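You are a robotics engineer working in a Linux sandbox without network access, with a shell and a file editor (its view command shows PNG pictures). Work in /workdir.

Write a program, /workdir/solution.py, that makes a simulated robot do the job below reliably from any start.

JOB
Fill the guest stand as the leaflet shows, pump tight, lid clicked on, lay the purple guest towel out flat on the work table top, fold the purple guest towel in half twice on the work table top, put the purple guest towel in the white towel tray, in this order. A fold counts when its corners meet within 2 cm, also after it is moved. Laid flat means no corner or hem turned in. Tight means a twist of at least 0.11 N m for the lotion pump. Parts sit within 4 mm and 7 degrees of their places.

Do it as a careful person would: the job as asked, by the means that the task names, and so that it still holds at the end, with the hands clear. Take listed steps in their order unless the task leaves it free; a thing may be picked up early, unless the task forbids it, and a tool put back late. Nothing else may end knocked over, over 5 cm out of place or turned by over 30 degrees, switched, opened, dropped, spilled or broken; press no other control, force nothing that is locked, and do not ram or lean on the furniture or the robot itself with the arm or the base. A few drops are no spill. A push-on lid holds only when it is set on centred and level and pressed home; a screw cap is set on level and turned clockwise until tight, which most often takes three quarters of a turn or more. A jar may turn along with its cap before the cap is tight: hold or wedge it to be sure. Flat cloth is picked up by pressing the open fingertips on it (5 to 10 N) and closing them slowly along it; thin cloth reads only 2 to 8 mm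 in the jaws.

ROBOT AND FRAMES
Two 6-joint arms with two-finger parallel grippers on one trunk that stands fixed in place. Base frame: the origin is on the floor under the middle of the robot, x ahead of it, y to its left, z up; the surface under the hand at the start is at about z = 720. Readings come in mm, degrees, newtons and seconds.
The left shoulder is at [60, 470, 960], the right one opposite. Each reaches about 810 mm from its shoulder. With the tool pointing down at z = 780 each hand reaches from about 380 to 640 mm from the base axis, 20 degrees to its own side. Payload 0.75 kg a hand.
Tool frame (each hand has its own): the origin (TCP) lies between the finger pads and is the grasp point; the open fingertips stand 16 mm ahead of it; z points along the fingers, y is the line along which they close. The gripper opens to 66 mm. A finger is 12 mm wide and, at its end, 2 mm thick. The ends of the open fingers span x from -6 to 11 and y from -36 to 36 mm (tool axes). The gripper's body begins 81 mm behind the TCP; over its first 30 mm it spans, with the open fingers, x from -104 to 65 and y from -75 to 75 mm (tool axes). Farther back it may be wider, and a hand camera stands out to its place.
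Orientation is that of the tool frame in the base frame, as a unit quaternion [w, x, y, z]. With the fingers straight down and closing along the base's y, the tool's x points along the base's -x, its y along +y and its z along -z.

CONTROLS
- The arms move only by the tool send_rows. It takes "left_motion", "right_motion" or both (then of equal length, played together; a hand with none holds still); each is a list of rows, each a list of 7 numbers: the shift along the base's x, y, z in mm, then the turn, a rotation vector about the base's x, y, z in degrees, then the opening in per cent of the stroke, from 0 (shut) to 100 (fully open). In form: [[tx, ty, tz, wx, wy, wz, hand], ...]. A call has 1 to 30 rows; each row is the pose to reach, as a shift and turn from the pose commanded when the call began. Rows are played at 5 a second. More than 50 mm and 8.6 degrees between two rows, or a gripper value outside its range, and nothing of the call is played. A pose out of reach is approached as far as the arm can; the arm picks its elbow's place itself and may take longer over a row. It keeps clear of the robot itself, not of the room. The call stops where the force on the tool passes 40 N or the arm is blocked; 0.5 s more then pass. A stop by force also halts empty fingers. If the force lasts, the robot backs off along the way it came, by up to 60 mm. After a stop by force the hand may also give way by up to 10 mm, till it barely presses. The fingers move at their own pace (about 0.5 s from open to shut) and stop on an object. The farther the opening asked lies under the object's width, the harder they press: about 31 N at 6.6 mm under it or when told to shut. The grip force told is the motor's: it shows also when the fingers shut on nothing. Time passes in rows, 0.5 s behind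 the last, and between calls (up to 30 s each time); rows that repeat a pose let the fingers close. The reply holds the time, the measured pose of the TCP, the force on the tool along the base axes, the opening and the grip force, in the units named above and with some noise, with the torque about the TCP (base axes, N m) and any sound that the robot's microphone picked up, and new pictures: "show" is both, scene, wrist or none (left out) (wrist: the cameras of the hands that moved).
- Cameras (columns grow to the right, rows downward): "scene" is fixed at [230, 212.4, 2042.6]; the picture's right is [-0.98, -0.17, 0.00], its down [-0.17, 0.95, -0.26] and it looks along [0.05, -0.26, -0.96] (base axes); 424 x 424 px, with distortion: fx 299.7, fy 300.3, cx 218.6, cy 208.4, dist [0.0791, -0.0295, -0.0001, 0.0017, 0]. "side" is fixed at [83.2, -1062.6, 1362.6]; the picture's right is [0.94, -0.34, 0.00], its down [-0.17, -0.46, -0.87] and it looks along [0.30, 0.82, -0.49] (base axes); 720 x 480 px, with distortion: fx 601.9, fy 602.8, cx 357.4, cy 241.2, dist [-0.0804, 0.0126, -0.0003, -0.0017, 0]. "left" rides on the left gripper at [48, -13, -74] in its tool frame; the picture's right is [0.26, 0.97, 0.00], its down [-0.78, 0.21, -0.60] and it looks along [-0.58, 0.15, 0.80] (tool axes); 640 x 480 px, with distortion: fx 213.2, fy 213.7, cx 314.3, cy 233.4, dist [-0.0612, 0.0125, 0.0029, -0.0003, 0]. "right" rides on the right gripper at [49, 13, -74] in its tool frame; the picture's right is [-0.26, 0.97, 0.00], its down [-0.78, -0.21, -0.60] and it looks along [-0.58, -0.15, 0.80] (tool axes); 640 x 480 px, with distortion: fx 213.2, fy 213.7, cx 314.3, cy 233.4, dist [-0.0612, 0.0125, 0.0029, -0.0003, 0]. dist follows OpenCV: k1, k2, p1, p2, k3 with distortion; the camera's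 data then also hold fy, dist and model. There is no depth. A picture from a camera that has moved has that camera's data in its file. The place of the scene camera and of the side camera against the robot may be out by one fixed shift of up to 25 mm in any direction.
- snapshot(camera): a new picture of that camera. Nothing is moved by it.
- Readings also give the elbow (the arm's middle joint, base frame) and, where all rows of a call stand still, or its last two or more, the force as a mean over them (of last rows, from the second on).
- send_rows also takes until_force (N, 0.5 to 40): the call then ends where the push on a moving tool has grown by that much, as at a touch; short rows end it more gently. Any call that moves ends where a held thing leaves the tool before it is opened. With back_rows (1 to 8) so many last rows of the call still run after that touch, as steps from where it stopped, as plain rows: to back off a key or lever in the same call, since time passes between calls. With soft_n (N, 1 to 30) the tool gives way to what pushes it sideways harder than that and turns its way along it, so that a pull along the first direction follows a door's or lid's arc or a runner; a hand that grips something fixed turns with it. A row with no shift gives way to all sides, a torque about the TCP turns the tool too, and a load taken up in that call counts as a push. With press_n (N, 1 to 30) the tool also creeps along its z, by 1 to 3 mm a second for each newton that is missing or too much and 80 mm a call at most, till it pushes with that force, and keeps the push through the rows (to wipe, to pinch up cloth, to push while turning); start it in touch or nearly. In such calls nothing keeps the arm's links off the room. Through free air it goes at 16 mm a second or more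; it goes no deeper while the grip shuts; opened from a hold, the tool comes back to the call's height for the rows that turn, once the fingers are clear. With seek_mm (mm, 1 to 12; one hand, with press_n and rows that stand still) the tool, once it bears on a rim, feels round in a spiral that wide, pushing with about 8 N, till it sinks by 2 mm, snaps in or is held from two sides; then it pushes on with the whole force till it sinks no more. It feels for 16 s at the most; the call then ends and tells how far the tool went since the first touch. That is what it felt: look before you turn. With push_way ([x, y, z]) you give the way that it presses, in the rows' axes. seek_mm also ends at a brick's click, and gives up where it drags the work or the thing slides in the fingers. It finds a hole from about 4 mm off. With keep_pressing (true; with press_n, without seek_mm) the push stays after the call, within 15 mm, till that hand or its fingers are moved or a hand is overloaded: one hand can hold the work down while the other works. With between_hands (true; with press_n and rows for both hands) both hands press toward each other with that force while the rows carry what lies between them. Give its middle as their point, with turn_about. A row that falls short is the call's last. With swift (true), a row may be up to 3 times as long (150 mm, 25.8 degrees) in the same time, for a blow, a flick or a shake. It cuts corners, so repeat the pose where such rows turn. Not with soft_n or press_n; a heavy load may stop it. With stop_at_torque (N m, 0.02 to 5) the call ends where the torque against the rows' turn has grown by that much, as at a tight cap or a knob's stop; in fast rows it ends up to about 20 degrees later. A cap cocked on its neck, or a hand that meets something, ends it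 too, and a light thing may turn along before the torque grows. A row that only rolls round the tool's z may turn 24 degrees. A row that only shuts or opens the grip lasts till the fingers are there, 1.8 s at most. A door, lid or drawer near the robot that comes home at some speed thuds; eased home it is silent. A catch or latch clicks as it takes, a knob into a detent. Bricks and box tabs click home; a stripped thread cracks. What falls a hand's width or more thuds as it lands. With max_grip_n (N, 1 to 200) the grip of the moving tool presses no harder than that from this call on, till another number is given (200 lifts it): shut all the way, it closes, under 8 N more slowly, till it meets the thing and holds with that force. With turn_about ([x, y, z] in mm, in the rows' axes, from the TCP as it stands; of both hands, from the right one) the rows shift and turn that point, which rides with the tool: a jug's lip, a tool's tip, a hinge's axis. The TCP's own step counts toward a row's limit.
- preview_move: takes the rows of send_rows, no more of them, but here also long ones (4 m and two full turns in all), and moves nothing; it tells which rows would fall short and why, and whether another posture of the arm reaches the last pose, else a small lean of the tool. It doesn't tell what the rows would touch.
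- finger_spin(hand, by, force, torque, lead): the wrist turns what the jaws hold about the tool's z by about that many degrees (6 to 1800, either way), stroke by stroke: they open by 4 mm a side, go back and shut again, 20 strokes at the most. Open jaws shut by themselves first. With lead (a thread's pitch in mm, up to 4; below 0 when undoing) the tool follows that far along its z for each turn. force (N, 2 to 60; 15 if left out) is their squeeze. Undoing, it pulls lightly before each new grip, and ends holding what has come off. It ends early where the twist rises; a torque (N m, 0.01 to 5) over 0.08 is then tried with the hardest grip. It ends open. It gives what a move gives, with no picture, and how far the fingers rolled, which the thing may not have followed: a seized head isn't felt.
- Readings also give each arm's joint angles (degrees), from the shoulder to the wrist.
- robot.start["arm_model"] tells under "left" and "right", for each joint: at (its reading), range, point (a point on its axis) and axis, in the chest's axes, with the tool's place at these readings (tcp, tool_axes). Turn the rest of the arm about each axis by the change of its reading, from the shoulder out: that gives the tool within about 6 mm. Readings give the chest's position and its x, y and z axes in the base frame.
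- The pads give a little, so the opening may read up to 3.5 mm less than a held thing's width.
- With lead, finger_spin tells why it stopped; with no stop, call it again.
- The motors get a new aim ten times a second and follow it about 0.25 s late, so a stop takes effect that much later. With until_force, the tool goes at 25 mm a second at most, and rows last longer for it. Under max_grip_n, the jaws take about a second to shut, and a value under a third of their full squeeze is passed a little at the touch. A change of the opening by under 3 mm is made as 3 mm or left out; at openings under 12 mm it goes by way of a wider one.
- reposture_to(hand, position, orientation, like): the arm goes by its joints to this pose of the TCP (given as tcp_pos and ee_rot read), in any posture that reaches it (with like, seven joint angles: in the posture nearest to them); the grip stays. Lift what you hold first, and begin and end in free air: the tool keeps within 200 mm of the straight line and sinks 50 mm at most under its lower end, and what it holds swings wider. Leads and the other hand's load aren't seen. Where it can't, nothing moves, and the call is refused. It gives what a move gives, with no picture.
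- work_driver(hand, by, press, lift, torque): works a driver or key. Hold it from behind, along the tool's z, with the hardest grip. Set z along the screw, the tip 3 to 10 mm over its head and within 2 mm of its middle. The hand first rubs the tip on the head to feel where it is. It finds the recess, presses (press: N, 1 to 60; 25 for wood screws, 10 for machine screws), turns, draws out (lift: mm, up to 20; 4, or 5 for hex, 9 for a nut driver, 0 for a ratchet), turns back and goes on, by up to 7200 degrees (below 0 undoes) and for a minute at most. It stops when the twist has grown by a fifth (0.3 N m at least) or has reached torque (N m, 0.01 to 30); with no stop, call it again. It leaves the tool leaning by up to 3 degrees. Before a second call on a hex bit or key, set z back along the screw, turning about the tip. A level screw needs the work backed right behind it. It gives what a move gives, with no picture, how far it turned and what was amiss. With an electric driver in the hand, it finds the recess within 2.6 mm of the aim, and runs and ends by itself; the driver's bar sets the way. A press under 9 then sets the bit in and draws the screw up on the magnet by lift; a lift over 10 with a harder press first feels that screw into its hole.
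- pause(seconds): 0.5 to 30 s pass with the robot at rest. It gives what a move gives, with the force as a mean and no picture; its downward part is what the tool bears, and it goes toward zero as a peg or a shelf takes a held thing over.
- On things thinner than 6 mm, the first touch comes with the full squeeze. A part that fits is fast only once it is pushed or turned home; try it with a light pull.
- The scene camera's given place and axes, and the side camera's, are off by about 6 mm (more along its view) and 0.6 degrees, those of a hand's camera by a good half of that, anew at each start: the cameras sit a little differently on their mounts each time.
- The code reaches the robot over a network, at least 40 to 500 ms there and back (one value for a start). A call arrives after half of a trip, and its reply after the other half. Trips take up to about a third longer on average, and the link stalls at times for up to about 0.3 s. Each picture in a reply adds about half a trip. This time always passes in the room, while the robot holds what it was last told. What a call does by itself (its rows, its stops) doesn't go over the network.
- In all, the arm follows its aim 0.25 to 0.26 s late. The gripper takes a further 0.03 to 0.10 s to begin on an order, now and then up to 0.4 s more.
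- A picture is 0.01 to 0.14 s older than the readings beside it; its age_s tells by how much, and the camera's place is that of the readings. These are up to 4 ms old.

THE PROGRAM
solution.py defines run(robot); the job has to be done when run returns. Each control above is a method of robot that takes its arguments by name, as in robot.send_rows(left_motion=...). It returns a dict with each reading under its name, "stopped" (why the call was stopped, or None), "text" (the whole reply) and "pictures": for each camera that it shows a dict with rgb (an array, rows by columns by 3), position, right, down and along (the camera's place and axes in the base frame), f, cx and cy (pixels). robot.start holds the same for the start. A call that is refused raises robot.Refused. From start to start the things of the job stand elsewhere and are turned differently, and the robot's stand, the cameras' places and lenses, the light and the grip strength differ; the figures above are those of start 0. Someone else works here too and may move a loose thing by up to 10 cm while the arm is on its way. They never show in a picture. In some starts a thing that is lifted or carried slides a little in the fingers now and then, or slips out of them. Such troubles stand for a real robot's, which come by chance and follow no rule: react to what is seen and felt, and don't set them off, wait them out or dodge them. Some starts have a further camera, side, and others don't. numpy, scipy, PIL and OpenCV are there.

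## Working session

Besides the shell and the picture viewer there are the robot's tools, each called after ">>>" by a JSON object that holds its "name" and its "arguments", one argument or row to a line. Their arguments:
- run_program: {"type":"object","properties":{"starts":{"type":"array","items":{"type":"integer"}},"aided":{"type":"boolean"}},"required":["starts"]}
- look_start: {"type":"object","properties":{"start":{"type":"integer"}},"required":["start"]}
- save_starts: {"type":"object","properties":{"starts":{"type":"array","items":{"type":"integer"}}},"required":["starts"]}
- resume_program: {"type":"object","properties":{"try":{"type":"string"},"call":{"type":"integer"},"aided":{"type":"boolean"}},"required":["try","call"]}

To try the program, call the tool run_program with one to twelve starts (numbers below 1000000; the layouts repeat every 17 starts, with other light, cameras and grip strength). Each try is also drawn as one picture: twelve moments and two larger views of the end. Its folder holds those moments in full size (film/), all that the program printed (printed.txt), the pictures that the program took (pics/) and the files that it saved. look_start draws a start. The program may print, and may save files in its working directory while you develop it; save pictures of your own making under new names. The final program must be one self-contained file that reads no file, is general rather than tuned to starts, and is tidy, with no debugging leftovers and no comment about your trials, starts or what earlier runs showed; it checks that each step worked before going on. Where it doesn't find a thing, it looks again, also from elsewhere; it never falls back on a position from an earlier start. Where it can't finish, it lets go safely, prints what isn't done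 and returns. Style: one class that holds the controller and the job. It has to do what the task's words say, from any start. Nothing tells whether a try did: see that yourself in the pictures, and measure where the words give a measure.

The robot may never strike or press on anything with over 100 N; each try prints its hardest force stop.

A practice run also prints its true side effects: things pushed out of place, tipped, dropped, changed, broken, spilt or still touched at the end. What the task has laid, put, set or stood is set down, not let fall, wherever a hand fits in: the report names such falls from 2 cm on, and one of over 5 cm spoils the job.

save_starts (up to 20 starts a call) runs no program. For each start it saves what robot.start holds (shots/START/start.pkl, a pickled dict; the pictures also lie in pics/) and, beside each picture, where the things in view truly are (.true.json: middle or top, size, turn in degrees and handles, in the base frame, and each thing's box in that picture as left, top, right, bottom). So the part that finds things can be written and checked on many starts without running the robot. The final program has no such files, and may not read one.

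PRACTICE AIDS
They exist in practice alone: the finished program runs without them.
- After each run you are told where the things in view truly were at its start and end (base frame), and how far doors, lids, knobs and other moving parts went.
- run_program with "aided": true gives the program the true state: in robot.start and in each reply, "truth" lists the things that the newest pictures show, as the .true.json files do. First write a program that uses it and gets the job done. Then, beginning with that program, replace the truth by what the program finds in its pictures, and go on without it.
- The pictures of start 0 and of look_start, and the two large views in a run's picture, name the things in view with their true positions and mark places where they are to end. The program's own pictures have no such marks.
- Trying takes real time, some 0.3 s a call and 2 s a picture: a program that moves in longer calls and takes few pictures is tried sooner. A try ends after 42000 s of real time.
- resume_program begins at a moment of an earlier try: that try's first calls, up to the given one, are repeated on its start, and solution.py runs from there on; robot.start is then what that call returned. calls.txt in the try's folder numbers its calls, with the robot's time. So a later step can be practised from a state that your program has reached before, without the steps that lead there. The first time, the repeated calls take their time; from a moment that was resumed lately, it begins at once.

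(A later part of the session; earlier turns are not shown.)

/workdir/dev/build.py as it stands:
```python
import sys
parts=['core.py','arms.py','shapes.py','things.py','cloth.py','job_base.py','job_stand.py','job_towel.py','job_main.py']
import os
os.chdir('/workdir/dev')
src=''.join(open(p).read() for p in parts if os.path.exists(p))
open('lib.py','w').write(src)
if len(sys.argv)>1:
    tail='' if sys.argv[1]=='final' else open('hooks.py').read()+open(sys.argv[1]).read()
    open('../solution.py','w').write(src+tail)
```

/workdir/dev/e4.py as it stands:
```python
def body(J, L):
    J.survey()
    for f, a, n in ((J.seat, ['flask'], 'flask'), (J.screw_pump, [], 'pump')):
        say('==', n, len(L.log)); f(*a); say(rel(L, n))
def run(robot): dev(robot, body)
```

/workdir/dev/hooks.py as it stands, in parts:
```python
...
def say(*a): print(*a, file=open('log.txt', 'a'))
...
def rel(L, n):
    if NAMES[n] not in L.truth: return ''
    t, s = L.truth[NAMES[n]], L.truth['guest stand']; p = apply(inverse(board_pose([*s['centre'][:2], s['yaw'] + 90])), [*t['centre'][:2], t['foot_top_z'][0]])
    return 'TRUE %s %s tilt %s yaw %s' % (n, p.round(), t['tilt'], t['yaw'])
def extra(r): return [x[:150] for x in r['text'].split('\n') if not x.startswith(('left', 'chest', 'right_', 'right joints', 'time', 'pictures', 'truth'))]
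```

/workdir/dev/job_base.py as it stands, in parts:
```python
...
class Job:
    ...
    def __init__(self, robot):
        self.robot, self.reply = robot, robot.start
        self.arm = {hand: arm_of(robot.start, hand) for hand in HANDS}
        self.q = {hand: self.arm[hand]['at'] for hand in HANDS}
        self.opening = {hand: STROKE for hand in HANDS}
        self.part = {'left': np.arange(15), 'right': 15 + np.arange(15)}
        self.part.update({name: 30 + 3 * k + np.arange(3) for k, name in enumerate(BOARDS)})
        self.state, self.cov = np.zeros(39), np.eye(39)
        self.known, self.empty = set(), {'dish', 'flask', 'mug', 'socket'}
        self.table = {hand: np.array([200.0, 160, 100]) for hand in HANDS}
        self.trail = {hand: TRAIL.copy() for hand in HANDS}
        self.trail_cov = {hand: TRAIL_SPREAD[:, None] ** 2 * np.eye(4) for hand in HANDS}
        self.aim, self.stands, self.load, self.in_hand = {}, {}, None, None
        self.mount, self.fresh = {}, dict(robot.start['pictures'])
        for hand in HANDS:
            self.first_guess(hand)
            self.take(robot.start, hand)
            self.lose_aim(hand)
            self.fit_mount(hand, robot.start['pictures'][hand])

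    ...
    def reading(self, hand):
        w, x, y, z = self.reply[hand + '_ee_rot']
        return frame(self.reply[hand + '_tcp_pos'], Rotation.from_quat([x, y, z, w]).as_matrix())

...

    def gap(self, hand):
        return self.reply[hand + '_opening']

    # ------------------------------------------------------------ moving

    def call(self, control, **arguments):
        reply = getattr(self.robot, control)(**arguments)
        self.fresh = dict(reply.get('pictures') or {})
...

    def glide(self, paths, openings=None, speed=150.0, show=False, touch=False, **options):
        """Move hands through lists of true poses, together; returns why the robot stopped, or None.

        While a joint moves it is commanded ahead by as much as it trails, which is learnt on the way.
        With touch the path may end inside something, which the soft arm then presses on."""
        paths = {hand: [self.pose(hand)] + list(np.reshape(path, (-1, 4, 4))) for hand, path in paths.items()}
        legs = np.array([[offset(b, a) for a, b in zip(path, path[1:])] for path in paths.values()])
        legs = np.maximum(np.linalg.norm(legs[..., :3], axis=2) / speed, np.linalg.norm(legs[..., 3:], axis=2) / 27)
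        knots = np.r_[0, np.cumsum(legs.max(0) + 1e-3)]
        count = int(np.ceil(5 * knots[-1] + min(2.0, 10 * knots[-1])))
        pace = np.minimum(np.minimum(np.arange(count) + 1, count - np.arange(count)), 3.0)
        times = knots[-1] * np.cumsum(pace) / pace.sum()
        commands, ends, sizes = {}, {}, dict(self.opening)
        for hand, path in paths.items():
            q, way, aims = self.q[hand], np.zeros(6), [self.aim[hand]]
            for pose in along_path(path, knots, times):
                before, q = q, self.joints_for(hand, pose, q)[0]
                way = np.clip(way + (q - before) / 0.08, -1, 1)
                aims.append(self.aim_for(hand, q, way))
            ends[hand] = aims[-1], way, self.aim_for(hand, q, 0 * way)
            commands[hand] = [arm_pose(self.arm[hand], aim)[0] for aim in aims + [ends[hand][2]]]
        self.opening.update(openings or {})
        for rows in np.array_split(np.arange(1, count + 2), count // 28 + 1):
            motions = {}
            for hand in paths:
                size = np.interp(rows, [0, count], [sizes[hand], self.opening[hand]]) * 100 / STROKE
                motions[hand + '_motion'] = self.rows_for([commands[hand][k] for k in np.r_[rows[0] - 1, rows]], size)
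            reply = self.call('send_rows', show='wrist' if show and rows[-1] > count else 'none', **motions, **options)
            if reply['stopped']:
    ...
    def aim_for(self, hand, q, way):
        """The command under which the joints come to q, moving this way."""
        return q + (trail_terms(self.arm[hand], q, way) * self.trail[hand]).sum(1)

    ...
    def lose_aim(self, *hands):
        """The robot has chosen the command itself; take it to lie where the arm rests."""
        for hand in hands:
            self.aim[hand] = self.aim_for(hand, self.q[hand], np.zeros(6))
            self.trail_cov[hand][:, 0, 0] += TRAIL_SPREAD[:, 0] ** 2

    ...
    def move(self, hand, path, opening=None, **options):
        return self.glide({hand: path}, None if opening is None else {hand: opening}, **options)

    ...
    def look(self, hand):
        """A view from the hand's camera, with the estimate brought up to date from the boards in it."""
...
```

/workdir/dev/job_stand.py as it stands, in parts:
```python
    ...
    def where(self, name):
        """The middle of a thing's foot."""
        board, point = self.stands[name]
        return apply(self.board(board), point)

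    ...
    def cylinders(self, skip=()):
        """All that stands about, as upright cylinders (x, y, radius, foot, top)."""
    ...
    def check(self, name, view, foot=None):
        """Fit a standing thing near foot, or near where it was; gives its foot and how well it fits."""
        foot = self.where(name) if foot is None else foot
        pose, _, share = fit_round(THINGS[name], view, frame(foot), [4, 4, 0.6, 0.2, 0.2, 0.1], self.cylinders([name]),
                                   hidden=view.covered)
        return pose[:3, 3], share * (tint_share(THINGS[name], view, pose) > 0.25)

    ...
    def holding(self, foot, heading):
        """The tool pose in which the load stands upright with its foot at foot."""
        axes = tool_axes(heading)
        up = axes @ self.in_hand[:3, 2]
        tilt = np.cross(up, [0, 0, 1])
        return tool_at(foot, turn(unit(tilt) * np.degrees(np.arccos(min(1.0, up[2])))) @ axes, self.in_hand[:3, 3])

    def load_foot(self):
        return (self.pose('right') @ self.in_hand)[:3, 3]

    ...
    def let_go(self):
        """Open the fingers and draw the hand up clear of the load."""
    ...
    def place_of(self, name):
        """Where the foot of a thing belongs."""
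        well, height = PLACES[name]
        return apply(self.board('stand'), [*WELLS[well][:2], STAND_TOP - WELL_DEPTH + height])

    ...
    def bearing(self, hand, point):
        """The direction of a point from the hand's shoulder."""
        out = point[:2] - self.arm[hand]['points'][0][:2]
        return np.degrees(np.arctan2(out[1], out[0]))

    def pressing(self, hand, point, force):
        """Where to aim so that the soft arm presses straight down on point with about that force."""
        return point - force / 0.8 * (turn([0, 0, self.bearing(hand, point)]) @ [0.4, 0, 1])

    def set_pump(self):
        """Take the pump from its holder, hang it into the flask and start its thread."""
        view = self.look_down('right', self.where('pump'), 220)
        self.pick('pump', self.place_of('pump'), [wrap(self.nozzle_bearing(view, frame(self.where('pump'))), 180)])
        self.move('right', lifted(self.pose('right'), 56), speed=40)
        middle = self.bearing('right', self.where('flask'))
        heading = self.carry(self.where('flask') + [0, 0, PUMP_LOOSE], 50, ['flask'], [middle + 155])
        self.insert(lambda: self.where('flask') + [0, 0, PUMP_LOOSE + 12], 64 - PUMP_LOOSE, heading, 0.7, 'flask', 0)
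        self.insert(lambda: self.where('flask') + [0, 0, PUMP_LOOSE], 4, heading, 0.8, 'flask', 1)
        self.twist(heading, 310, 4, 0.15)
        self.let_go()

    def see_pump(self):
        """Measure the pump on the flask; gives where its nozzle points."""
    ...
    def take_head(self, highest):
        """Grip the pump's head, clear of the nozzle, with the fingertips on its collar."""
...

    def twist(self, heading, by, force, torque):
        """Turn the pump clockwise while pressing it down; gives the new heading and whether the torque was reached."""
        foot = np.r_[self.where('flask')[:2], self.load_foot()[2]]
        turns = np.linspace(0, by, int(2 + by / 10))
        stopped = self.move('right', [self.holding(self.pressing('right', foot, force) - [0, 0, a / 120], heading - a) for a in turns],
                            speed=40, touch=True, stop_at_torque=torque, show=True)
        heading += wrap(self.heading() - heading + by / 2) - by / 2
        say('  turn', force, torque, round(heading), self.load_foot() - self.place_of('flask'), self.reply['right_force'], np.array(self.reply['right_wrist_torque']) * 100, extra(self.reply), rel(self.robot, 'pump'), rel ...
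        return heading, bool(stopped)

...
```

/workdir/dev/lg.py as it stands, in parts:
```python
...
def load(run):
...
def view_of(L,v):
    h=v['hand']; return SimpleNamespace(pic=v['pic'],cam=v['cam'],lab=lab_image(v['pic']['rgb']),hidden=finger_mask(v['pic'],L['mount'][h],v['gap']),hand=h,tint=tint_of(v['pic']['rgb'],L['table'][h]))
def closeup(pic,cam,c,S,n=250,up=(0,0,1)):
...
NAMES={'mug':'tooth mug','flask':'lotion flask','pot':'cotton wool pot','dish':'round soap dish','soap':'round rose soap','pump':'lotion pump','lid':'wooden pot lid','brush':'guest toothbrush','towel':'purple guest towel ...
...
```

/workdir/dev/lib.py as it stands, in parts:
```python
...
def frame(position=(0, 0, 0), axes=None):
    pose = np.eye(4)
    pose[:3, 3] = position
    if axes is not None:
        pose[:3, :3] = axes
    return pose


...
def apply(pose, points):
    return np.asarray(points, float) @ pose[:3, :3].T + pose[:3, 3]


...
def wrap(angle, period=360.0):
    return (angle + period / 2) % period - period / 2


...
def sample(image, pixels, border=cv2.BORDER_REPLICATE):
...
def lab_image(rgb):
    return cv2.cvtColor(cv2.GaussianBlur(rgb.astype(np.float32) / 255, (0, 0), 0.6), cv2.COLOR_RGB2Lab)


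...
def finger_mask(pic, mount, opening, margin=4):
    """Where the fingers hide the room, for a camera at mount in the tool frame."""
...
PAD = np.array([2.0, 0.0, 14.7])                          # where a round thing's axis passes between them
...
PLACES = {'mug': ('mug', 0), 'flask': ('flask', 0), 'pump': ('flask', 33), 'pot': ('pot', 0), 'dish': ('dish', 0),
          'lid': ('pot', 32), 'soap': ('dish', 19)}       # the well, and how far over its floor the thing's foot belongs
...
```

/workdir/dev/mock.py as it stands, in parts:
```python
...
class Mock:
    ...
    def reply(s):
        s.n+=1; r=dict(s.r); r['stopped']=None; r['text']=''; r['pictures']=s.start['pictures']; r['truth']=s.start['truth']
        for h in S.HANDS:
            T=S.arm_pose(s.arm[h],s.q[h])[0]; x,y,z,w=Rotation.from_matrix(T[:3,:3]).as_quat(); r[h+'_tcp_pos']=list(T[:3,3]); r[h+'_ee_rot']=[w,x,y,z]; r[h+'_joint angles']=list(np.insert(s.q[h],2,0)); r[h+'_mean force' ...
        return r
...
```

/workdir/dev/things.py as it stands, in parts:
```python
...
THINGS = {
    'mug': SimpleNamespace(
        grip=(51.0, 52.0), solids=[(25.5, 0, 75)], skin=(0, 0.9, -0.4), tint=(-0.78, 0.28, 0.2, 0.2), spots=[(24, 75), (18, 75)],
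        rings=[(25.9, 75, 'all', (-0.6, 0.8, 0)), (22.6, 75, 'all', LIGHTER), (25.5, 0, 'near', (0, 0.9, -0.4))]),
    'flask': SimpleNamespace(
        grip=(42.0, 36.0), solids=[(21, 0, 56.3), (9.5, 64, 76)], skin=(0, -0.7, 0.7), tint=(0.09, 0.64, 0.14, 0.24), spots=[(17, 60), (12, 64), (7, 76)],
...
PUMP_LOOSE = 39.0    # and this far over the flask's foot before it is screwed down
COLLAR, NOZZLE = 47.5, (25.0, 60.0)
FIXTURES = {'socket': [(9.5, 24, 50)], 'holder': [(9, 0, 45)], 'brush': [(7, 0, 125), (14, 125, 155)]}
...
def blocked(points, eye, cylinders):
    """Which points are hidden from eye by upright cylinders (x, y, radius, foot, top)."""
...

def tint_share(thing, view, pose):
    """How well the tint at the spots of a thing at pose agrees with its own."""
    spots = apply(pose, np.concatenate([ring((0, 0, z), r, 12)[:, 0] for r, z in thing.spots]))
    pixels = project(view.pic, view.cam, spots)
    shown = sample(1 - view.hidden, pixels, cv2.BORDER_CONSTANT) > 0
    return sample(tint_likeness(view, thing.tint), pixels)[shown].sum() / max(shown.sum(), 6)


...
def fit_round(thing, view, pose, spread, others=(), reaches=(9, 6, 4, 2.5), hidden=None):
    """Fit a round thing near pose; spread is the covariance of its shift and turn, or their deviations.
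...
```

```bash
cd /workdir && for s in 0 6; do sed -n '/== pump/,$p' runs/016_start$s/log.txt | grep -v '^    [lut]' | sed 's/TRUE //g; s/(right hand): the torque grew by the amount asked; the commanded pose is now the measured one//' | cut -c1-320; done
```

```text
== pump 14
  aligned 2 [-0.1 -0.   1.7]
  lowered -1.9514600084168023 [-0.7  0.4 15. ] [4.1, 1.1, -1.5]
  seated [-0.6 -0.1 -2.7] [2.3, 1.1, -1.5]
  aligned 0 [-0.  -0.1  0.8]
  lowered 1.5531618607659539 [ 1.   0.1 -0.4] [-6.8, -1.7, -0.4]
  seated [ 0.9  0.1 -0.4] [-2.9, -0.5, -0.8]
  turn 4 0.15 -138 [ 2.7  1.4 36.7] [3.0, 1.7, 6.3] [-2.  8.  8.] [] pump [36. 75. 47.] tilt 1 yaw 133.0 flask [32. 71. 10.] tilt 1 yaw -93.0
  pump seen 0.0 0.84 [ 0.2  0.1 38.1] pump [35. 74. 47.] tilt 0 yaw 133.0 flask [31. 71. 10.] tilt 0 yaw -93.0
  pump seen 0.0 0.67 [ 0.5  0.1 37.2] pump [35. 74. 47.] tilt 0 yaw 133.0 flask [31. 71. 10.] tilt 0 yaw -93.0
  head 16.6 [ 0.6 -0.3 87.2]
  turn 16 0.12 -33 [ 2.5  1.7 38.6] [-1.9, 0.1, 14.9] [-30.  12.   7.] [] pump [35. 67. 46.] tilt 0 yaw 44.0 flask [31. 71. 10.] tilt 0 yaw -94.0
  turn 16 0.12 -122 [ 4.4  2.4 37.8] [-4.6, -1.2, 13.6] [ -6. -28.   8.] [] pump [27. 67. 45.] tilt 0 yaw -45.0 flask [31. 71. 10.] tilt 0 yaw -94.0
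  turn 16 0.12 -141 [ 4.4  2.2 37.4] [-2.2, 0.2, 16.5] [-10.  -5.  10.] [] pump [26. 68. 45.] tilt 0 yaw -63.0 flask [31. 71. 10.] tilt 0 yaw -94.0
  pump seen 0.0 0.6 [ 0.7 -0.2 37.6] pump [26. 68. 45.] tilt 0 yaw -63.0 flask [31. 71. 10.] tilt 0 yaw -95.0
  pump seen 0.0 0.66 [ 0.4 -0.1 36. ] pump [26. 68. 45.] tilt 0 yaw -63.0 flask [31. 71. 10.] tilt 0 yaw -95.0
  head 16.6 [-0.2 -1.5 86.7]
  turn 16 0.12 -54 [ 2.3  0.2 37.1] [-5.0, -1.8, 14.3] [-22.  -6.   1.] [] pump [28. 75. 44.] tilt 1 yaw -153.0 flask [31. 70. 10.] tilt 1 yaw -96.0
  turn 16 0.12 -54 [ 2.4  0.6 37.1] [-0.6, 0.1, 4.7] [-9. 18.  1.] ['stopped in row 3 '] pump [28. 75. 44.] tilt 0 yaw -153.0 flask [31. 70. 10.] tilt 0 yaw -96.0
  turn 24 0.15 -56 [ 4.3  0.3 37.1] [-2.7, 0.3, 4.4] [  7. -11.   0.] ['stops so far: 1, the hardest at 46 N', 'stopped in row 7 (right hand): the force on the tool passed its limit at 46 N (the readings are from after the stop); the commanded pose is now the me'] pump [29. 75. 44.] tilt 0 yaw -155.0 flask [31. 70. 10.
  turn 24 0.2 -56 [ 4.8  0.4 37.2] [0.1, -0.2, 5.0] [-18.   7.   7.] ['stops so far: 2, the hardest at 46 N', 'stopped in row 7 (right hand): the force on the tool passed its limit at 42 N (the readings are from after the stop); the commanded pose is now the me'] pump [29. 75. 44.] tilt 0 yaw -155.0 flask [31. 71. 10.]
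  turn 28 0.25 -56 [ 5.2  0.1 37.2] [-3.0, -0.7, 3.1] [-10. -10.   8.] ['stops so far: 3, the hardest at 46 N', 'stopped in row 7 (right hand): the force on the tool passed its limit at 42 N (the readings are from after the stop); the commanded pose is now the me'] pump [29. 76. 44.] tilt 0 yaw -155.0 flask [31. 71. 10
  turn 28 0.4 -59 [ 5.3  1.1 37.2] [-3.5, -0.8, 5.5] [12. -7. -6.] ['stops so far: 4, the hardest at 46 N', 'stopped in row 8 (right hand): the force on the tool passed its limit at 40 N (the readings are from after the stop); the commanded pose is now the me'] pump [29. 76. 44.] tilt 0 yaw -158.0 flask [31. 71. 10.] t
  pump seen 0.0 0.16 [ 0.7 -0.4 36.9] pump [29. 76. 44.] tilt 0 yaw -157.0 flask [31. 71. 10.] tilt 0 yaw -96.0
pump [29. 76. 44.] tilt 0 yaw -157.0
== pump 14
  aligned 2 [0.4 0.1 0.1]
  lowered -1.8408493912991162 [-0.9  0.4 15.2] [-8.1, -2.5, -2.2]
  seated [-0.7  0.6 -3.1] [-2.5, -1.1, -2.3]
  aligned 0 [-0.   0.2  0.6]
  lowered -0.10923262535698086 [ 0.4  0.1 -2.1] [-0.7, -0.2, 4.3]
  seated [ 0.3  0.2 -2.1] [5.2, 2.4, 2.6]
  turn 4 0.15 -139 [ 1.6  2.  36.3] [7.5, 2.4, 7.6] [-10.  27.   6.] [] pump [36. 74. 47.] tilt 1 yaw 128.0 flask [31. 71. 10.] tilt 1 yaw -175.0
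  pump seen 0.0 0.89 [-0.7  0.7 37.1] pump [35. 74. 47.] tilt 0 yaw 128.0 flask [30. 71. 10.] tilt 0 yaw -175.0
  pump seen 0.0 0.77 [-0.2  0.5 38.3] pump [35. 74. 47.] tilt 0 yaw 128.0 flask [30. 71. 10.] tilt 0 yaw -175.0
  head 16.4 [-0.2 -0.2 86.3]
  turn 16 0.12 -36 [ 0.4  0.1 38.2] [-9.6, -2.3, 12.4] [-21.  -2.   0.] [] pump [33. 65. 47.] tilt 2 yaw 39.0 flask [30. 70. 10.] tilt 1 yaw -177.0
  turn 16 0.12 -36 [ 0.9  1.8 38.1] [6.3, 2.0, 4.8] [-20.  32.   3.] ['stopped in row 4 '] pump [33. 66. 47.] tilt 1 yaw 39.0 flask [30. 70. 10.] tilt 1 yaw -177.0
  turn 24 0.15 -125 [ 4.7  3.  37. ] [-5.8, -2.0, 19.4] [  3. -16.   1.] [] pump [26. 67. 46.] tilt 0 yaw -49.0 flask [30. 71. 10.] tilt 0 yaw -177.0
  turn 24 0.15 -143 [ 4.9  2.9 36.7] [-2.8, -0.7, 22.2] [  3. -30.   4.] [] pump [26. 68. 46.] tilt 0 yaw -66.0 flask [30. 71. 10.] tilt 0 yaw -177.0
  pump seen 0.0 0.89 [-0.4  0.3 36.7] pump [26. 68. 46.] tilt 0 yaw -66.0 flask [30. 71. 10.] tilt 0 yaw -177.0
  pump seen 0.0 0.65 [-0.2  0.3 36.8] pump [26. 68. 46.] tilt 0 yaw -66.0 flask [30. 71. 10.] tilt 0 yaw -177.0
  head 16.4 [-1.9 -0.6 86.5]
  turn 24 0.15 -51 [ 1.6  2.1 36.6] [-6.6, -1.9, 16.1] [ 12. -16.  -6.] [] pump [28. 75. 45.] tilt 0 yaw -153.0 flask [30. 70. 10.] tilt 0 yaw -178.0
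  turn 24 0.15 -71 [ 2.3  3.  36. ] [7.1, 2.1, 5.3] [-3. 18. -2.] ['stopped in row 11 '] pump [30. 76. 45.] tilt 0 yaw -173.0 flask [31. 70. 10.] tilt 0 yaw -178.0
  turn 24 0.2 -142 [ 3.6  2.  35.3] [-6.1, -2.1, 19.6] [  1. -19.   5.] [] pump [35. 73. 44.] tilt 0 yaw 117.0 flask [30. 70. 10.] tilt 0 yaw -178.0
  pump seen 0.0 0.71 [-0.6  0.4 36.3] pump [34. 73. 44.] tilt 0 yaw 118.0 flask [29. 70. 10.] tilt 0 yaw -178.0
  pump seen 0.0 0.66 [-0.6  0.4 34. ] pump [34. 73. 44.] tilt 0 yaw 118.0 flask [29. 70. 10.] tilt 0 yaw -178.0
  head 16.4 [-2.  -1.  82.8]
  turn 24 0.2 39 [-0.1  1.  36.9] [-10.6, -3.5, 0.6] [  0. -20.   0.] ['stopped in row 4 '] pump [33. 73. 46.] tilt 1 yaw 118.0 flask [29. 70. 11.] tilt 1 yaw -178.0
  turn 28 0.25 37 [ 3.   1.5 35.6] [2.3, 0.2, 2.9] [-1. 17. -3.] ['stops so far: 1, the hardest at 46 N', 'stopped in row 8 (right hand): the force on the tool passed its limit at 46 N (the readings are from after the stop); the commanded pose is now the me'] pump [35. 73. 44.] tilt 0 yaw 116.0 flask [30. 70. 10.] tilt
  turn 28 0.4 -53 [ 3.7  0.7 34.7] [-4.6, -1.7, 30.0] [16. 43. -2.] ['stops so far: 1, the hardest at 46 N'] pump [33. 66. 43.] tilt 0 yaw 25.0 flask [31. 70. 10.] tilt 0 yaw -176.0
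  turn 28 0.4 -54 [ 3.6  1.1 34.8] [0.0, 0.6, 4.3] [-2.  5. -2.] ['stops so far: 2, the hardest at 46 N', 'stopped in row 7 (right hand): the force on the tool passed its limit at 43 N (the readings are from after the stop); the commanded pose is now the me'] pump [33. 66. 44.] tilt 0 yaw 23.0 flask [31. 70. 10.] tilt 
  pump seen 0.0 0.24 [-0.5  0.2 33.9] pump [33. 66. 44.] tilt 0 yaw 24.0 flask [31. 70. 10.] tilt 0 yaw -176.0
pump [33. 66. 44.] tilt 0 yaw 24.0
```

```bash
cd /workdir/dev && python3 - <<'E'
s=open('job_base.py').read()
s=s.replace("def glide(self, paths, openings=None, speed=150.0, show=False, touch=False, **options):","def glide(self, paths, openings=None, speed=150.0, show=False, touch=False, pressed=False, **options):")
s=s.replace("""        With touch the path may end inside something, which the soft arm then presses on.\"\"\"
        paths = {hand: [self.pose(hand)] + list(np.reshape(path, (-1, 4, 4))) for hand, path in paths.items()}
""","""        With touch the path may end inside something, which the soft arm then presses on; pressed paths
        go on from where the last one ended and are commanded as they are.\"\"\"
        paths = {hand: [self.goal[hand] if pressed else self.pose(hand)] + list(np.reshape(path, (-1, 4, 4)))
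                 for hand, path in paths.items()}
""")
s=s.replace("way = np.clip(way + (q - before) / 0.08, -1, 1)","way = np.clip(way + (q - before) / 0.08, -1, 1) * (not pressed)")
s=s.replace("""            ends[hand] = aims[-1], way, self.aim_for(hand, q, 0 * way)
""","""            ends[hand], self.goal[hand] = (aims[-1], way, self.aim_for(hand, q, 0 * way)), path[-1]
""")
s=s.replace("self.aim, self.stands, self.load, self.in_hand = {}, {}, None, None","self.aim, self.goal, self.stands, self.load, self.in_hand = {}, {}, {}, None, None")
s=s.replace("""            self.aim[hand] = self.aim_for(hand, self.q[hand], np.zeros(6))
""","""            self.aim[hand], self.goal[hand] = self.aim_for(hand, self.q[hand], np.zeros(6)), self.pose(hand)
""")
s=s.replace("""    def gap(self, hand):
        return self.reply[hand + '_opening']
""","""    def gap(self, hand):
        return self.reply[hand + '_opening']

    def push(self, hand):
        \"\"\"How hard the hand presses down, in newtons.\"\"\"
        return self.reply.get(hand + '_mean force', self.reply[hand + '_force'])[2]
""")
open('job_base.py','w').write(s)
s=open('things.py').read()
s=s.replace('''def tint_share(thing, view, pose):''','''def tint_share(thing, view, pose, others=()):''')
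s=s.replace("""    shown = sample(1 - view.hidden, pixels, cv2.BORDER_CONSTANT) > 0
    return sample(tint_likeness""","""    shown = (sample(1 - view.covered, pixels, cv2.BORDER_CONSTANT) > 0) & ~blocked(spots, view.cam[:3, 3], others)
    return sample(tint_likeness""")
s=s.replace("COLLAR, NOZZLE = 47.5,","COLLAR, NOZZLE = 49.0,")
open('things.py','w').write(s)
s=open('lg.py').read()
s=s.replace("h=v['hand']; return SimpleNamespace(pic=v['pic'],cam=v['cam'],lab=lab_image(v['pic']['rgb']),hidden=finger_mask(v['pic'],L['mount'][h],v['gap']),","h=v['hand']; m=finger_mask(v['pic'],L['mount'][h],v['gap']); return SimpleNamespace(pic=v['pic'],cam=v['cam'],lab=lab_image(v['pic']['rgb']),hidden=m,covered=m,")
open('lg.py','w').write(s)
s=open('job_stand.py').read()
s=s.replace("""        pose, _, share = fit_round(THINGS[name], view, frame(foot), [4, 4, 0.6, 0.2, 0.2, 0.1], self.cylinders([name]),
                                   hidden=view.covered)
        return pose[:3, 3], share * (tint_share(THINGS[name], view, pose) > 0.25)""","""        others = self.cylinders([name])
        pose, _, share = fit_round(THINGS[name], view, frame(foot), [4, 4, 0.6, 0.2, 0.2, 0.1], others, hidden=view.covered)
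        return pose[:3, 3], share * (tint_share(THINGS[name], view, pose, others) > 0.25)""")
s=s.replace("@ [0.4, 0, 1])","@ [0.47, 0, 1])")
a=s.index("    def twist(self")
s=s[:a]+'''    def bear_down(self, heading, force):
        """Press the load down with about that force, without pushing it aside; gives the point aimed at."""
        foot = np.r_[self.where(PLACES[self.load][0])[:2], self.load_foot()[2]]
        aim = self.pressing('right', foot, force)
        self.move('right', self.pose('right'))
        for _ in range(3):
            if self.move('right', self.holding(aim, heading), speed=25, pressed=True):
                break
            miss = np.r_[(self.load_foot() - foot)[:2], 0]
            say('    press', miss, self.push('right'), self.reply['right_force'], self.load_foot()[2] - self.place_of('flask')[2])
            if np.linalg.norm(miss) < 1.5 and abs(force - self.push('right')) < 3.5:
                break
            aim = self.pressing('right', aim - miss, np.clip(force - self.push('right'), -8, 8))
        return aim

    def twist(self, heading, by, torque):
        """Turn the pump clockwise as it is pressed; gives the new heading and the twist that holds against the hand."""
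        aim = (self.goal['right'] @ self.in_hand)[:3, 3]
        stopped = self.move('right', [self.holding(aim - [0, 0, a / 120], heading - a) for a in np.linspace(0, by, int(2 + by / 10))],
                            pressed=True, stop_at_torque=torque)
        heading += wrap(self.heading() - heading + by / 2) - by / 2
        felt = -self.reading('right')[:3, 2] @ self.reply['right_wrist_torque']
        say('  turn', round(heading), self.load_foot() - self.place_of('flask'), self.reply['right_force'], round(felt, 2), extra(self.reply), rel(self.robot, 'pump'), rel(self.robot, 'flask'))
        return heading, None if stopped else felt

    def screw_pump(self):
        self.set_pump()
        middle, stops = self.bearing('right', self.where('flask')), 0
        for _ in range(4):
            heading, felt = self.take_head(middle + 158), None
            while heading > middle - 150:
                if felt is None:
                    self.bear_down(heading, 20)
                heading, felt = self.twist(heading, min(60, heading - middle + 158), 0.2)
                self.look('right')
                stops += felt is None
                if stops > 3:
                    break
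            self.let_go()
            if stops > 3:
                break
        self.see_pump()
'''
s=s.replace("self.twist(heading, 310, 4, 0.15)","self.bear_down(heading, 6)\n        self.twist(heading, 310, 0.2)")
open('job_stand.py','w').write(s)
E
python3 build.py e4.py
```

```text
(no output)
```

>>> {"name": "run_program", "arguments": {
  "starts": [0,6],
  "aided": true
}}

```text
start 0: the program ran to its end; ended at 39 s after 18 calls; force stops 0; side effects: none; picture: runs/017_start0/film.png
truly, at the start (base frame, mm): guest stand middle [510.0, -390.0, 745.0], turned -90.0 degrees; round soap dish middle [369.0, -325.0, 739.0], turned -94.0 degrees; round rose soap middle [304.0, -321.0, 736.0], turned -94.0 degrees; tooth mug middle [365.0, -398.0, 763.0], turned -94.0 degrees; guest toothbrush middle [263.0, -408.0, 736.0], turned -4.0 degrees; lotion flask middle [301.0, -378.0, 763.0], turned -94.0 degrees; cotton wool pot middle [302.0, -439.0, 745.0], turned -94.0 degrees; lotion pump middle [351.0, -479.0, 759.0], turned -94.0 degrees; wooden pot lid middle [478.0, -442.0, 756.0], turned -90.0 degrees; purple guest towel middle [426.0, -70.0, 739.0], its own corners [[344.0, 19.0, 724.0], [419.0, -93.0, 723.0], [344.0, -180.0, 723.0], [556.0, -42.0, 723.0]], 30% lying open; work table top top [600.0, -38.0, 720.0], turned -90.0 degrees; guest towel tray top [456.0, 278.0, 725.0], turned -85.0 degrees; toiletries tray middle [317.0, -397.0, 745.0], turned -94.0 degrees; white towel tray middle [456.0, 278.0, 735.0], turned -85.0 degrees
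truly, at the end (base frame, mm): guest stand middle [510.0, -390.0, 745.0], turned -90.0 degrees; round soap dish middle [369.0, -325.0, 739.0], turned -94.0 degrees; round rose soap middle [304.0, -321.0, 736.0], turned -94.0 degrees; tooth mug middle [365.0, -398.0, 763.0], turned -94.0 degrees; guest toothbrush middle [263.0, -408.0, 736.0], turned -4.0 degrees; lotion flask middle [540.0, -321.0, 768.0], turned -48.0 degrees; cotton wool pot middle [302.0, -439.0, 745.0], turned -94.0 degrees; lotion pump middle [351.0, -479.0, 759.0], turned -94.0 degrees; wooden pot lid middle [478.0, -442.0, 756.0], turned -90.0 degrees; purple guest towel middle [426.0, -70.0, 739.0], its own corners [[344.0, 19.0, 724.0], [419.0, -93.0, 723.0], [344.0, -180.0, 723.0], [556.0, -42.0, 723.0]], 30% lying open; work table top top [600.0, -38.0, 720.0], turned -90.0 degrees; guest towel tray top [456.0, 278.0, 725.0], turned -85.0 degrees; toiletries tray middle [317.0, -397.0, 745.0], turned -94.0 degrees; damp guest towel middle [452.0, -822.0, 775.0], its own corners [[543.0, -791.0, 763.0], [444.0, -736.0, 763.0], [294.0, -914.0, 763.0], [549.0, -928.0, 764.0]], 49% lying open; white towel tray middle [456.0, 278.0, 735.0], turned -85.0 degrees; muddy handkerchief middle [97.0, -782.0, 761.0], its own corners [[217.0, -702.0, 761.0], [24.0, -662.0, 761.0], [-17.0, -857.0, 761.0], [176.0, -897.0, 761.0]], 100% lying open
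CRASH Trouble('there is no room for the hand')

start 6: the program ran to its end; ended at 323 s after 167 calls; force stops 0; side effects: none; picture: runs/017_start6/film.png
truly, at the start (base frame, mm): guest stand middle [560.0, -390.0, 745.0], turned -90.0 degrees; round soap dish middle [416.0, -316.0, 739.0], turned -89.0 degrees; round rose soap middle [351.0, -317.0, 736.0], turned -89.0 degrees; tooth mug middle [419.0, -389.0, 763.0], turned -89.0 degrees; guest toothbrush middle [318.0, -409.0, 736.0], turned 1.0 degrees; lotion flask middle [354.0, -374.0, 763.0], turned -89.0 degrees; cotton wool pot middle [360.0, -435.0, 745.0], turned -89.0 degrees; lotion pump middle [412.0, -471.0, 759.0], turned -89.0 degrees; wooden pot lid middle [528.0, -442.0, 756.0], turned -90.0 degrees; purple guest towel middle [476.0, -70.0, 739.0], its own corners [[394.0, 19.0, 724.0], [469.0, -93.0, 723.0], [394.0, -180.0, 723.0], [606.0, -42.0, 723.0]], 30% lying open; work table top top [650.0, -38.0, 720.0], turned -90.0 degrees; guest towel tray top [455.0, 297.0, 725.0], turned -102.0 degrees; toiletries tray middle [371.0, -392.0, 745.0], turned -89.0 degrees; white towel tray middle [455.0, 297.0, 735.0], turned -102.0 degrees
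truly, at the end (base frame, mm): guest stand middle [559.0, -390.0, 745.0], turned -90.0 degrees; round soap dish middle [416.0, -316.0, 739.0], turned -89.0 degrees; round rose soap middle [351.0, -317.0, 736.0], turned -89.0 degrees; tooth mug middle [419.0, -389.0, 763.0], turned -89.0 degrees; guest toothbrush middle [318.0, -408.0, 736.0], turned 1.0 degrees; lotion flask middle [590.0, -320.0, 768.0], turned -173.0 degrees; cotton wool pot middle [359.0, -435.0, 745.0], turned -89.0 degrees; lotion pump middle [586.0, -324.0, 795.0], turned -36.0 degrees; wooden pot lid middle [527.0, -442.0, 756.0], turned -90.0 degrees; purple guest towel middle [476.0, -70.0, 739.0], its own corners [[394.0, 19.0, 724.0], [469.0, -93.0, 723.0], [394.0, -180.0, 723.0], [606.0, -42.0, 723.0]], 30% lying open; work table top top [650.0, -38.0, 720.0], turned -90.0 degrees; guest towel tray top [455.0, 297.0, 725.0], turned -102.0 degrees; toiletries tray middle [371.0, -392.0, 745.0], turned -89.0 degrees; guest stand leaflet middle [928.0, -230.0, 853.0], turned -92.0 degrees; white towel tray middle [455.0, 297.0, 735.0], turned -102.0 degrees
```

```bash
cd /workdir && for s in 0 6; do sed -n '/== pump/,$p' runs/017_start$s/log.txt | grep -v '^    [lut]' | tail -n +8 | sed 's/TRUE //g; s/(right hand): the torque grew by the amount asked; the commanded pose is now the measured one//; s/tilt //g; s/yaw //g' | cut -c1-220; done
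```

```text
  File "solution.py", line 1227, in screw_pump
    self.set_pump()
    ~~~~~~~~~~~~~^^
  File "solution.py", line 1161, in set_pump
    self.pick('pump', self.place_of('pump'), [wrap(self.nozzle_bearing(view, frame(self.where('pump'))), 180)])
    ~~~~~~~~~^^^^^^^^^^^^^^^^^^^^^^^^^^^^^^^^^^^^^^^^^^^^^^^^^^^^^^^^^^^^^^^^^^^^^^^^^^^^^^^^^^^^^^^^^^^^^^^^^^
  File "solution.py", line 969, in pick
    grasp = self.roomiest([(abs(heading) / 30, tool_at(foot + [0, 0, height], tool_axes(heading, lean), PAD))
                           for heading in headings], opening, [name, 'holder'])
  File "solution.py", line 953, in roomiest
    raise Trouble('there is no room for the hand')
<run_path>.Trouble: there is no room for the hand

  lowered 3.608182336440791 [ 0.1 -0.5  1.6] [-2.2, -1.3, 0.5]
  aligned 0 [-0.3 -0.1  0.2]
  lowered 3.4710669090644615 [1.  0.3 1.5] [-8.8, -2.2, -1.9]
  aligned 5 [ 1.2 -0.7  1.7]
  lowered 3.3214881973786987 [2.6 0.  1.3] [11.9, 2.6, 4.5]
  aligned 3 [-0.6 -0.3 -0.2]
  lowered 3.3381634239211735 [ 0.5 -0.3  1.3] [0.7, 0.7, 0.1]
  aligned 0 [0.6 0.2 1.3]
  lowered 4.514975230006598 [2.1 0.4 2.5] [-1.4, -0.2, 3.3]
  aligned 5 [0.5 0.  2.7]
  lowered 0.31046905603989217 [ 0.4  0.2 -1.7] [-2.4, -1.5, 4.5]
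  seated [ 0.5  0.1 -1.6] [5.7, 1.1, 4.2]
    press [1.4 0.2 0. ] 7.7 [12.8, 3.3, 7.7] 37.68351715249025
  turn -139 [-1.  -0.5 35.9] [-10.2, -2.9, 2.2] 0.01 [] pump [33. 72. 46.] 1 127.0 flask [29. 69. 10.] 1 -70.0
  pump seen 0.5 0.85 [-1.5 -0.6 36.8] pump [34. 73. 46.] 0 127.0 flask [29. 69. 10.] 0 -70.0
  pump seen 0.52 0.75 [-0.8 -0.5 36.4] pump [34. 73. 46.] 0 127.0 flask [29. 69. 10.] 0 -70.0
  head 16.4 [ 0.9 -0.6 89. ]
    press [2.4 0.5 0. ] 15.3 [9.2, 2.7, 15.3] 39.3337571622892
    press [2.6 0.7 0. ] 20.5 [9.8, 2.7, 20.5] 39.82776011006115
    press [1.5 0.5 0. ] 17.7 [11.6, 3.5, 17.7] 40.04579455198598
  turn -9 [-0.6 -0.6 39.3] [6.2, 1.2, 16.2] 0.07 [] pump [32. 67. 46.] 2 69.0 flask [28. 69. 10.] 2 -70.0
  turn -68 [-0.3  0.2 38.6] [3.1, 1.3, 17.9] 0.04 [] pump [28. 63. 45.] 2 10.0 flask [28. 69. 10.] 2 -71.0
  turn -128 [ 0.8 -0.  38.1] [4.8, 1.4, 15.5] 0.04 [] pump [23. 65. 45.] 2 -50.0 flask [28. 69. 10.] 2 -71.0
  turn -142 [ 0.8 -0.4 38. ] [10.1, 3.0, 15.9] -0.01 [] pump [23. 66. 45.] 2 -64.0 flask [28. 69. 10.] 2 -71.0
  pump seen 0.78 0.83 [-0.9 -0.8 36.3] pump [25. 67. 45.] 0 -64.0 flask [30. 69. 10.] 0 -71.0
  pump seen 0.6 0.75 [-0.9 -0.7 35.3] pump [25. 67. 45.] 0 -64.0 flask [30. 69. 10.] 0 -71.0
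  head 16.4 [-0.7 -0.6 89.1]
    press [2.4 0.9 0. ] 13.8 [10.4, 3.4, 13.8] 39.804562031971614
    press [1.8 0.7 0. ] 18.4 [10.3, 3.6, 18.4] 40.247541412366445
    press [1.3 0.5 0. ] 19.7 [10.5, 3.1, 19.7] 40.386984277394845
  turn -20 [-0.3 -0.6 39.1] [6.6, 2.3, 18.5] -0.02 [] pump [23. 71. 44.] 2 -121.0 flask [28. 69. 10.] 2 -71.0
  turn -80 [ 0.7  0.3 38.1] [10.2, 2.8, 20.6] 0.01 [] pump [27. 74. 44.] 2 179.0 flask [28. 69. 10.] 2 -72.0
  turn -140 [ 1.3  0.3 37.3] [9.2, 3.1, 19.6] -0.01 [] pump [32. 71. 43.] 2 120.0 flask [28. 69. 10.] 2 -72.0
  pump seen 0.7 0.8 [-0.8 -0.6 35.5] pump [34. 72. 43.] 0 119.0 flask [29. 69. 10.] 0 -73.0
  pump seen 0.6 0.8 [-0.9 -0.8 34.2] pump [34. 72. 43.] 0 119.0 flask [29. 69. 10.] 0 -73.0
  head 16.4 [ 0.5 -0.7 89.3]
    press [2.  0.9 0. ] 15.1 [9.5, 3.1, 15.1] 39.898669384604545
    press [2.2 0.9 0. ] 18.6 [9.1, 2.6, 18.6] 39.9908050128148
    press [1.1 0.6 0. ] 18.3 [11.6, 3.3, 18.3] 40.220584184077325
  turn -20 [-2.  -0.7 36.9] [1.9, 0.4, 17.5] 0.11 [] pump [32. 67. 43.] 3 72.0 flask [28. 69. 10.] 3 -75.0
  turn -78 [-3.8  2.1 33.7] [9.6, 3.7, 15.3] 0.2 [] pump [29. 65. 43.] 5 50.0 flask [27. 69.  9.] 5 -87.0
  turn -137 [-1.   0.3 34.6] [10.6, 3.2, 14.9] 0.13 [] pump [24. 63. 42.] 5 -8.0 flask [27. 69.  9.] 5 -144.0
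  pump seen 0.68 0.67 [ 0.5 -0.8 34. ] pump [30. 64. 43.] 0 -10.0 flask [30. 69. 10.] 0 -147.0
  pump seen 0.57 0.83 [ 0.3 -0.8 33.7] pump [30. 64. 43.] 0 -10.0 flask [30. 69. 10.] 0 -147.0
  head 16.4 [ 0.7 -1.2 87.3]
    press [2.5 0.4 0. ] 15.6 [7.6, 1.9, 15.6] 37.80153142861275
    press [2.  0.4 0. ] 18.3 [8.8, 2.3, 18.3] 38.10806764191341
    press [1.4 0.5 0. ] 19.7 [10.1, 2.8, 19.7] 38.142156753728955
  turn 57 [-1.1 -0.5 35.5] [3.2, 0.9, 3.8] -0.05 ['stopped in row 8 '] pump [26. 64. 43.] 2 -16.0 flask [28. 69. 10.] 2 -153.0
    press [2. 0. 0.] 17.6 [-8.1, -2.7, 17.6] 34.3048012239351
    press [2.  0.1 0. ] 18.8 [2.0, 1.0, 18.8] 34.34695389954675
    press [1.8 0.2 0. ] 19.3 [9.3, 3.3, 19.3] 34.372483400580904
  turn 41 [-0.5  0.1 32.8] [8.5, 3.2, 4.6] 0.05 ['stopped in row 7 '] pump [27. 66. 43.] 1 -20.0 flask [29. 71. 10.] 1 -157.0
    press [-0.5  1.1  0. ] 18.9 [-7.2, -0.9, 18.9] 33.259399349882074
  turn 25 [ 0.9 -1.3 32.7] [1.6, 1.0, 4.8] -0.08 ['stopped in row 6 '] pump [27. 65. 43.] 0 -35.0 flask [30. 69. 10.] 0 -172.0
    press [ 0.6 -0.3  0. ] 18.1 [-8.1, -2.5, 18.1] 32.81037511673935
  turn 24 [ 0.6 -0.1 32.9] [2.4, 1.7, 3.7] -0.02 ['stopped in row 4 '] pump [27. 66. 43.] 0 -37.0 flask [30. 70. 10.] 0 -174.0
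  pump seen 0.53 0.72 [ 0.1  0.4 33.2] pump [27. 66. 43.] 0 -36.0 flask [31. 70. 10.] 0 -173.0
pump [27. 66. 43.] 0 -36.0
```

```bash
cd /workdir/dev
python3 - <<'E'
from lg import *
np.set_printoptions(precision=1,suppress=True,linewidth=200)
L=load('017_start0'); v=L['views'][-1]
for n,(b,p) in v['stands'].items(): print(n,apply(v['boards'][b],p), v['truth'].get(NAMES.get(n),{}).get('centre'))
E
```

```text
socket [ 537.  -471.1  720. ] None
lid [ 469.8 -446.2  744.1] [478.0, -442.0, 756.0]
mug [ 358.7 -398.   725.5] [365.0, -398.0, 763.0]
flask [ 536.8 -327.5  730.8] [540.0, -321.0, 768.0]
soap [ 301.7 -317.7  725. ] [304.0, -321.0, 736.0]
dish [ 366.3 -325.4  725. ] [369.0, -325.0, 739.0]
pot [ 294.1 -435.6  724.6] [302.0, -439.0, 745.0]
pump [ 347.1 -471.5  727. ] [351.0, -479.0, 759.0]
holder [ 347.1 -471.5  725. ] None
```

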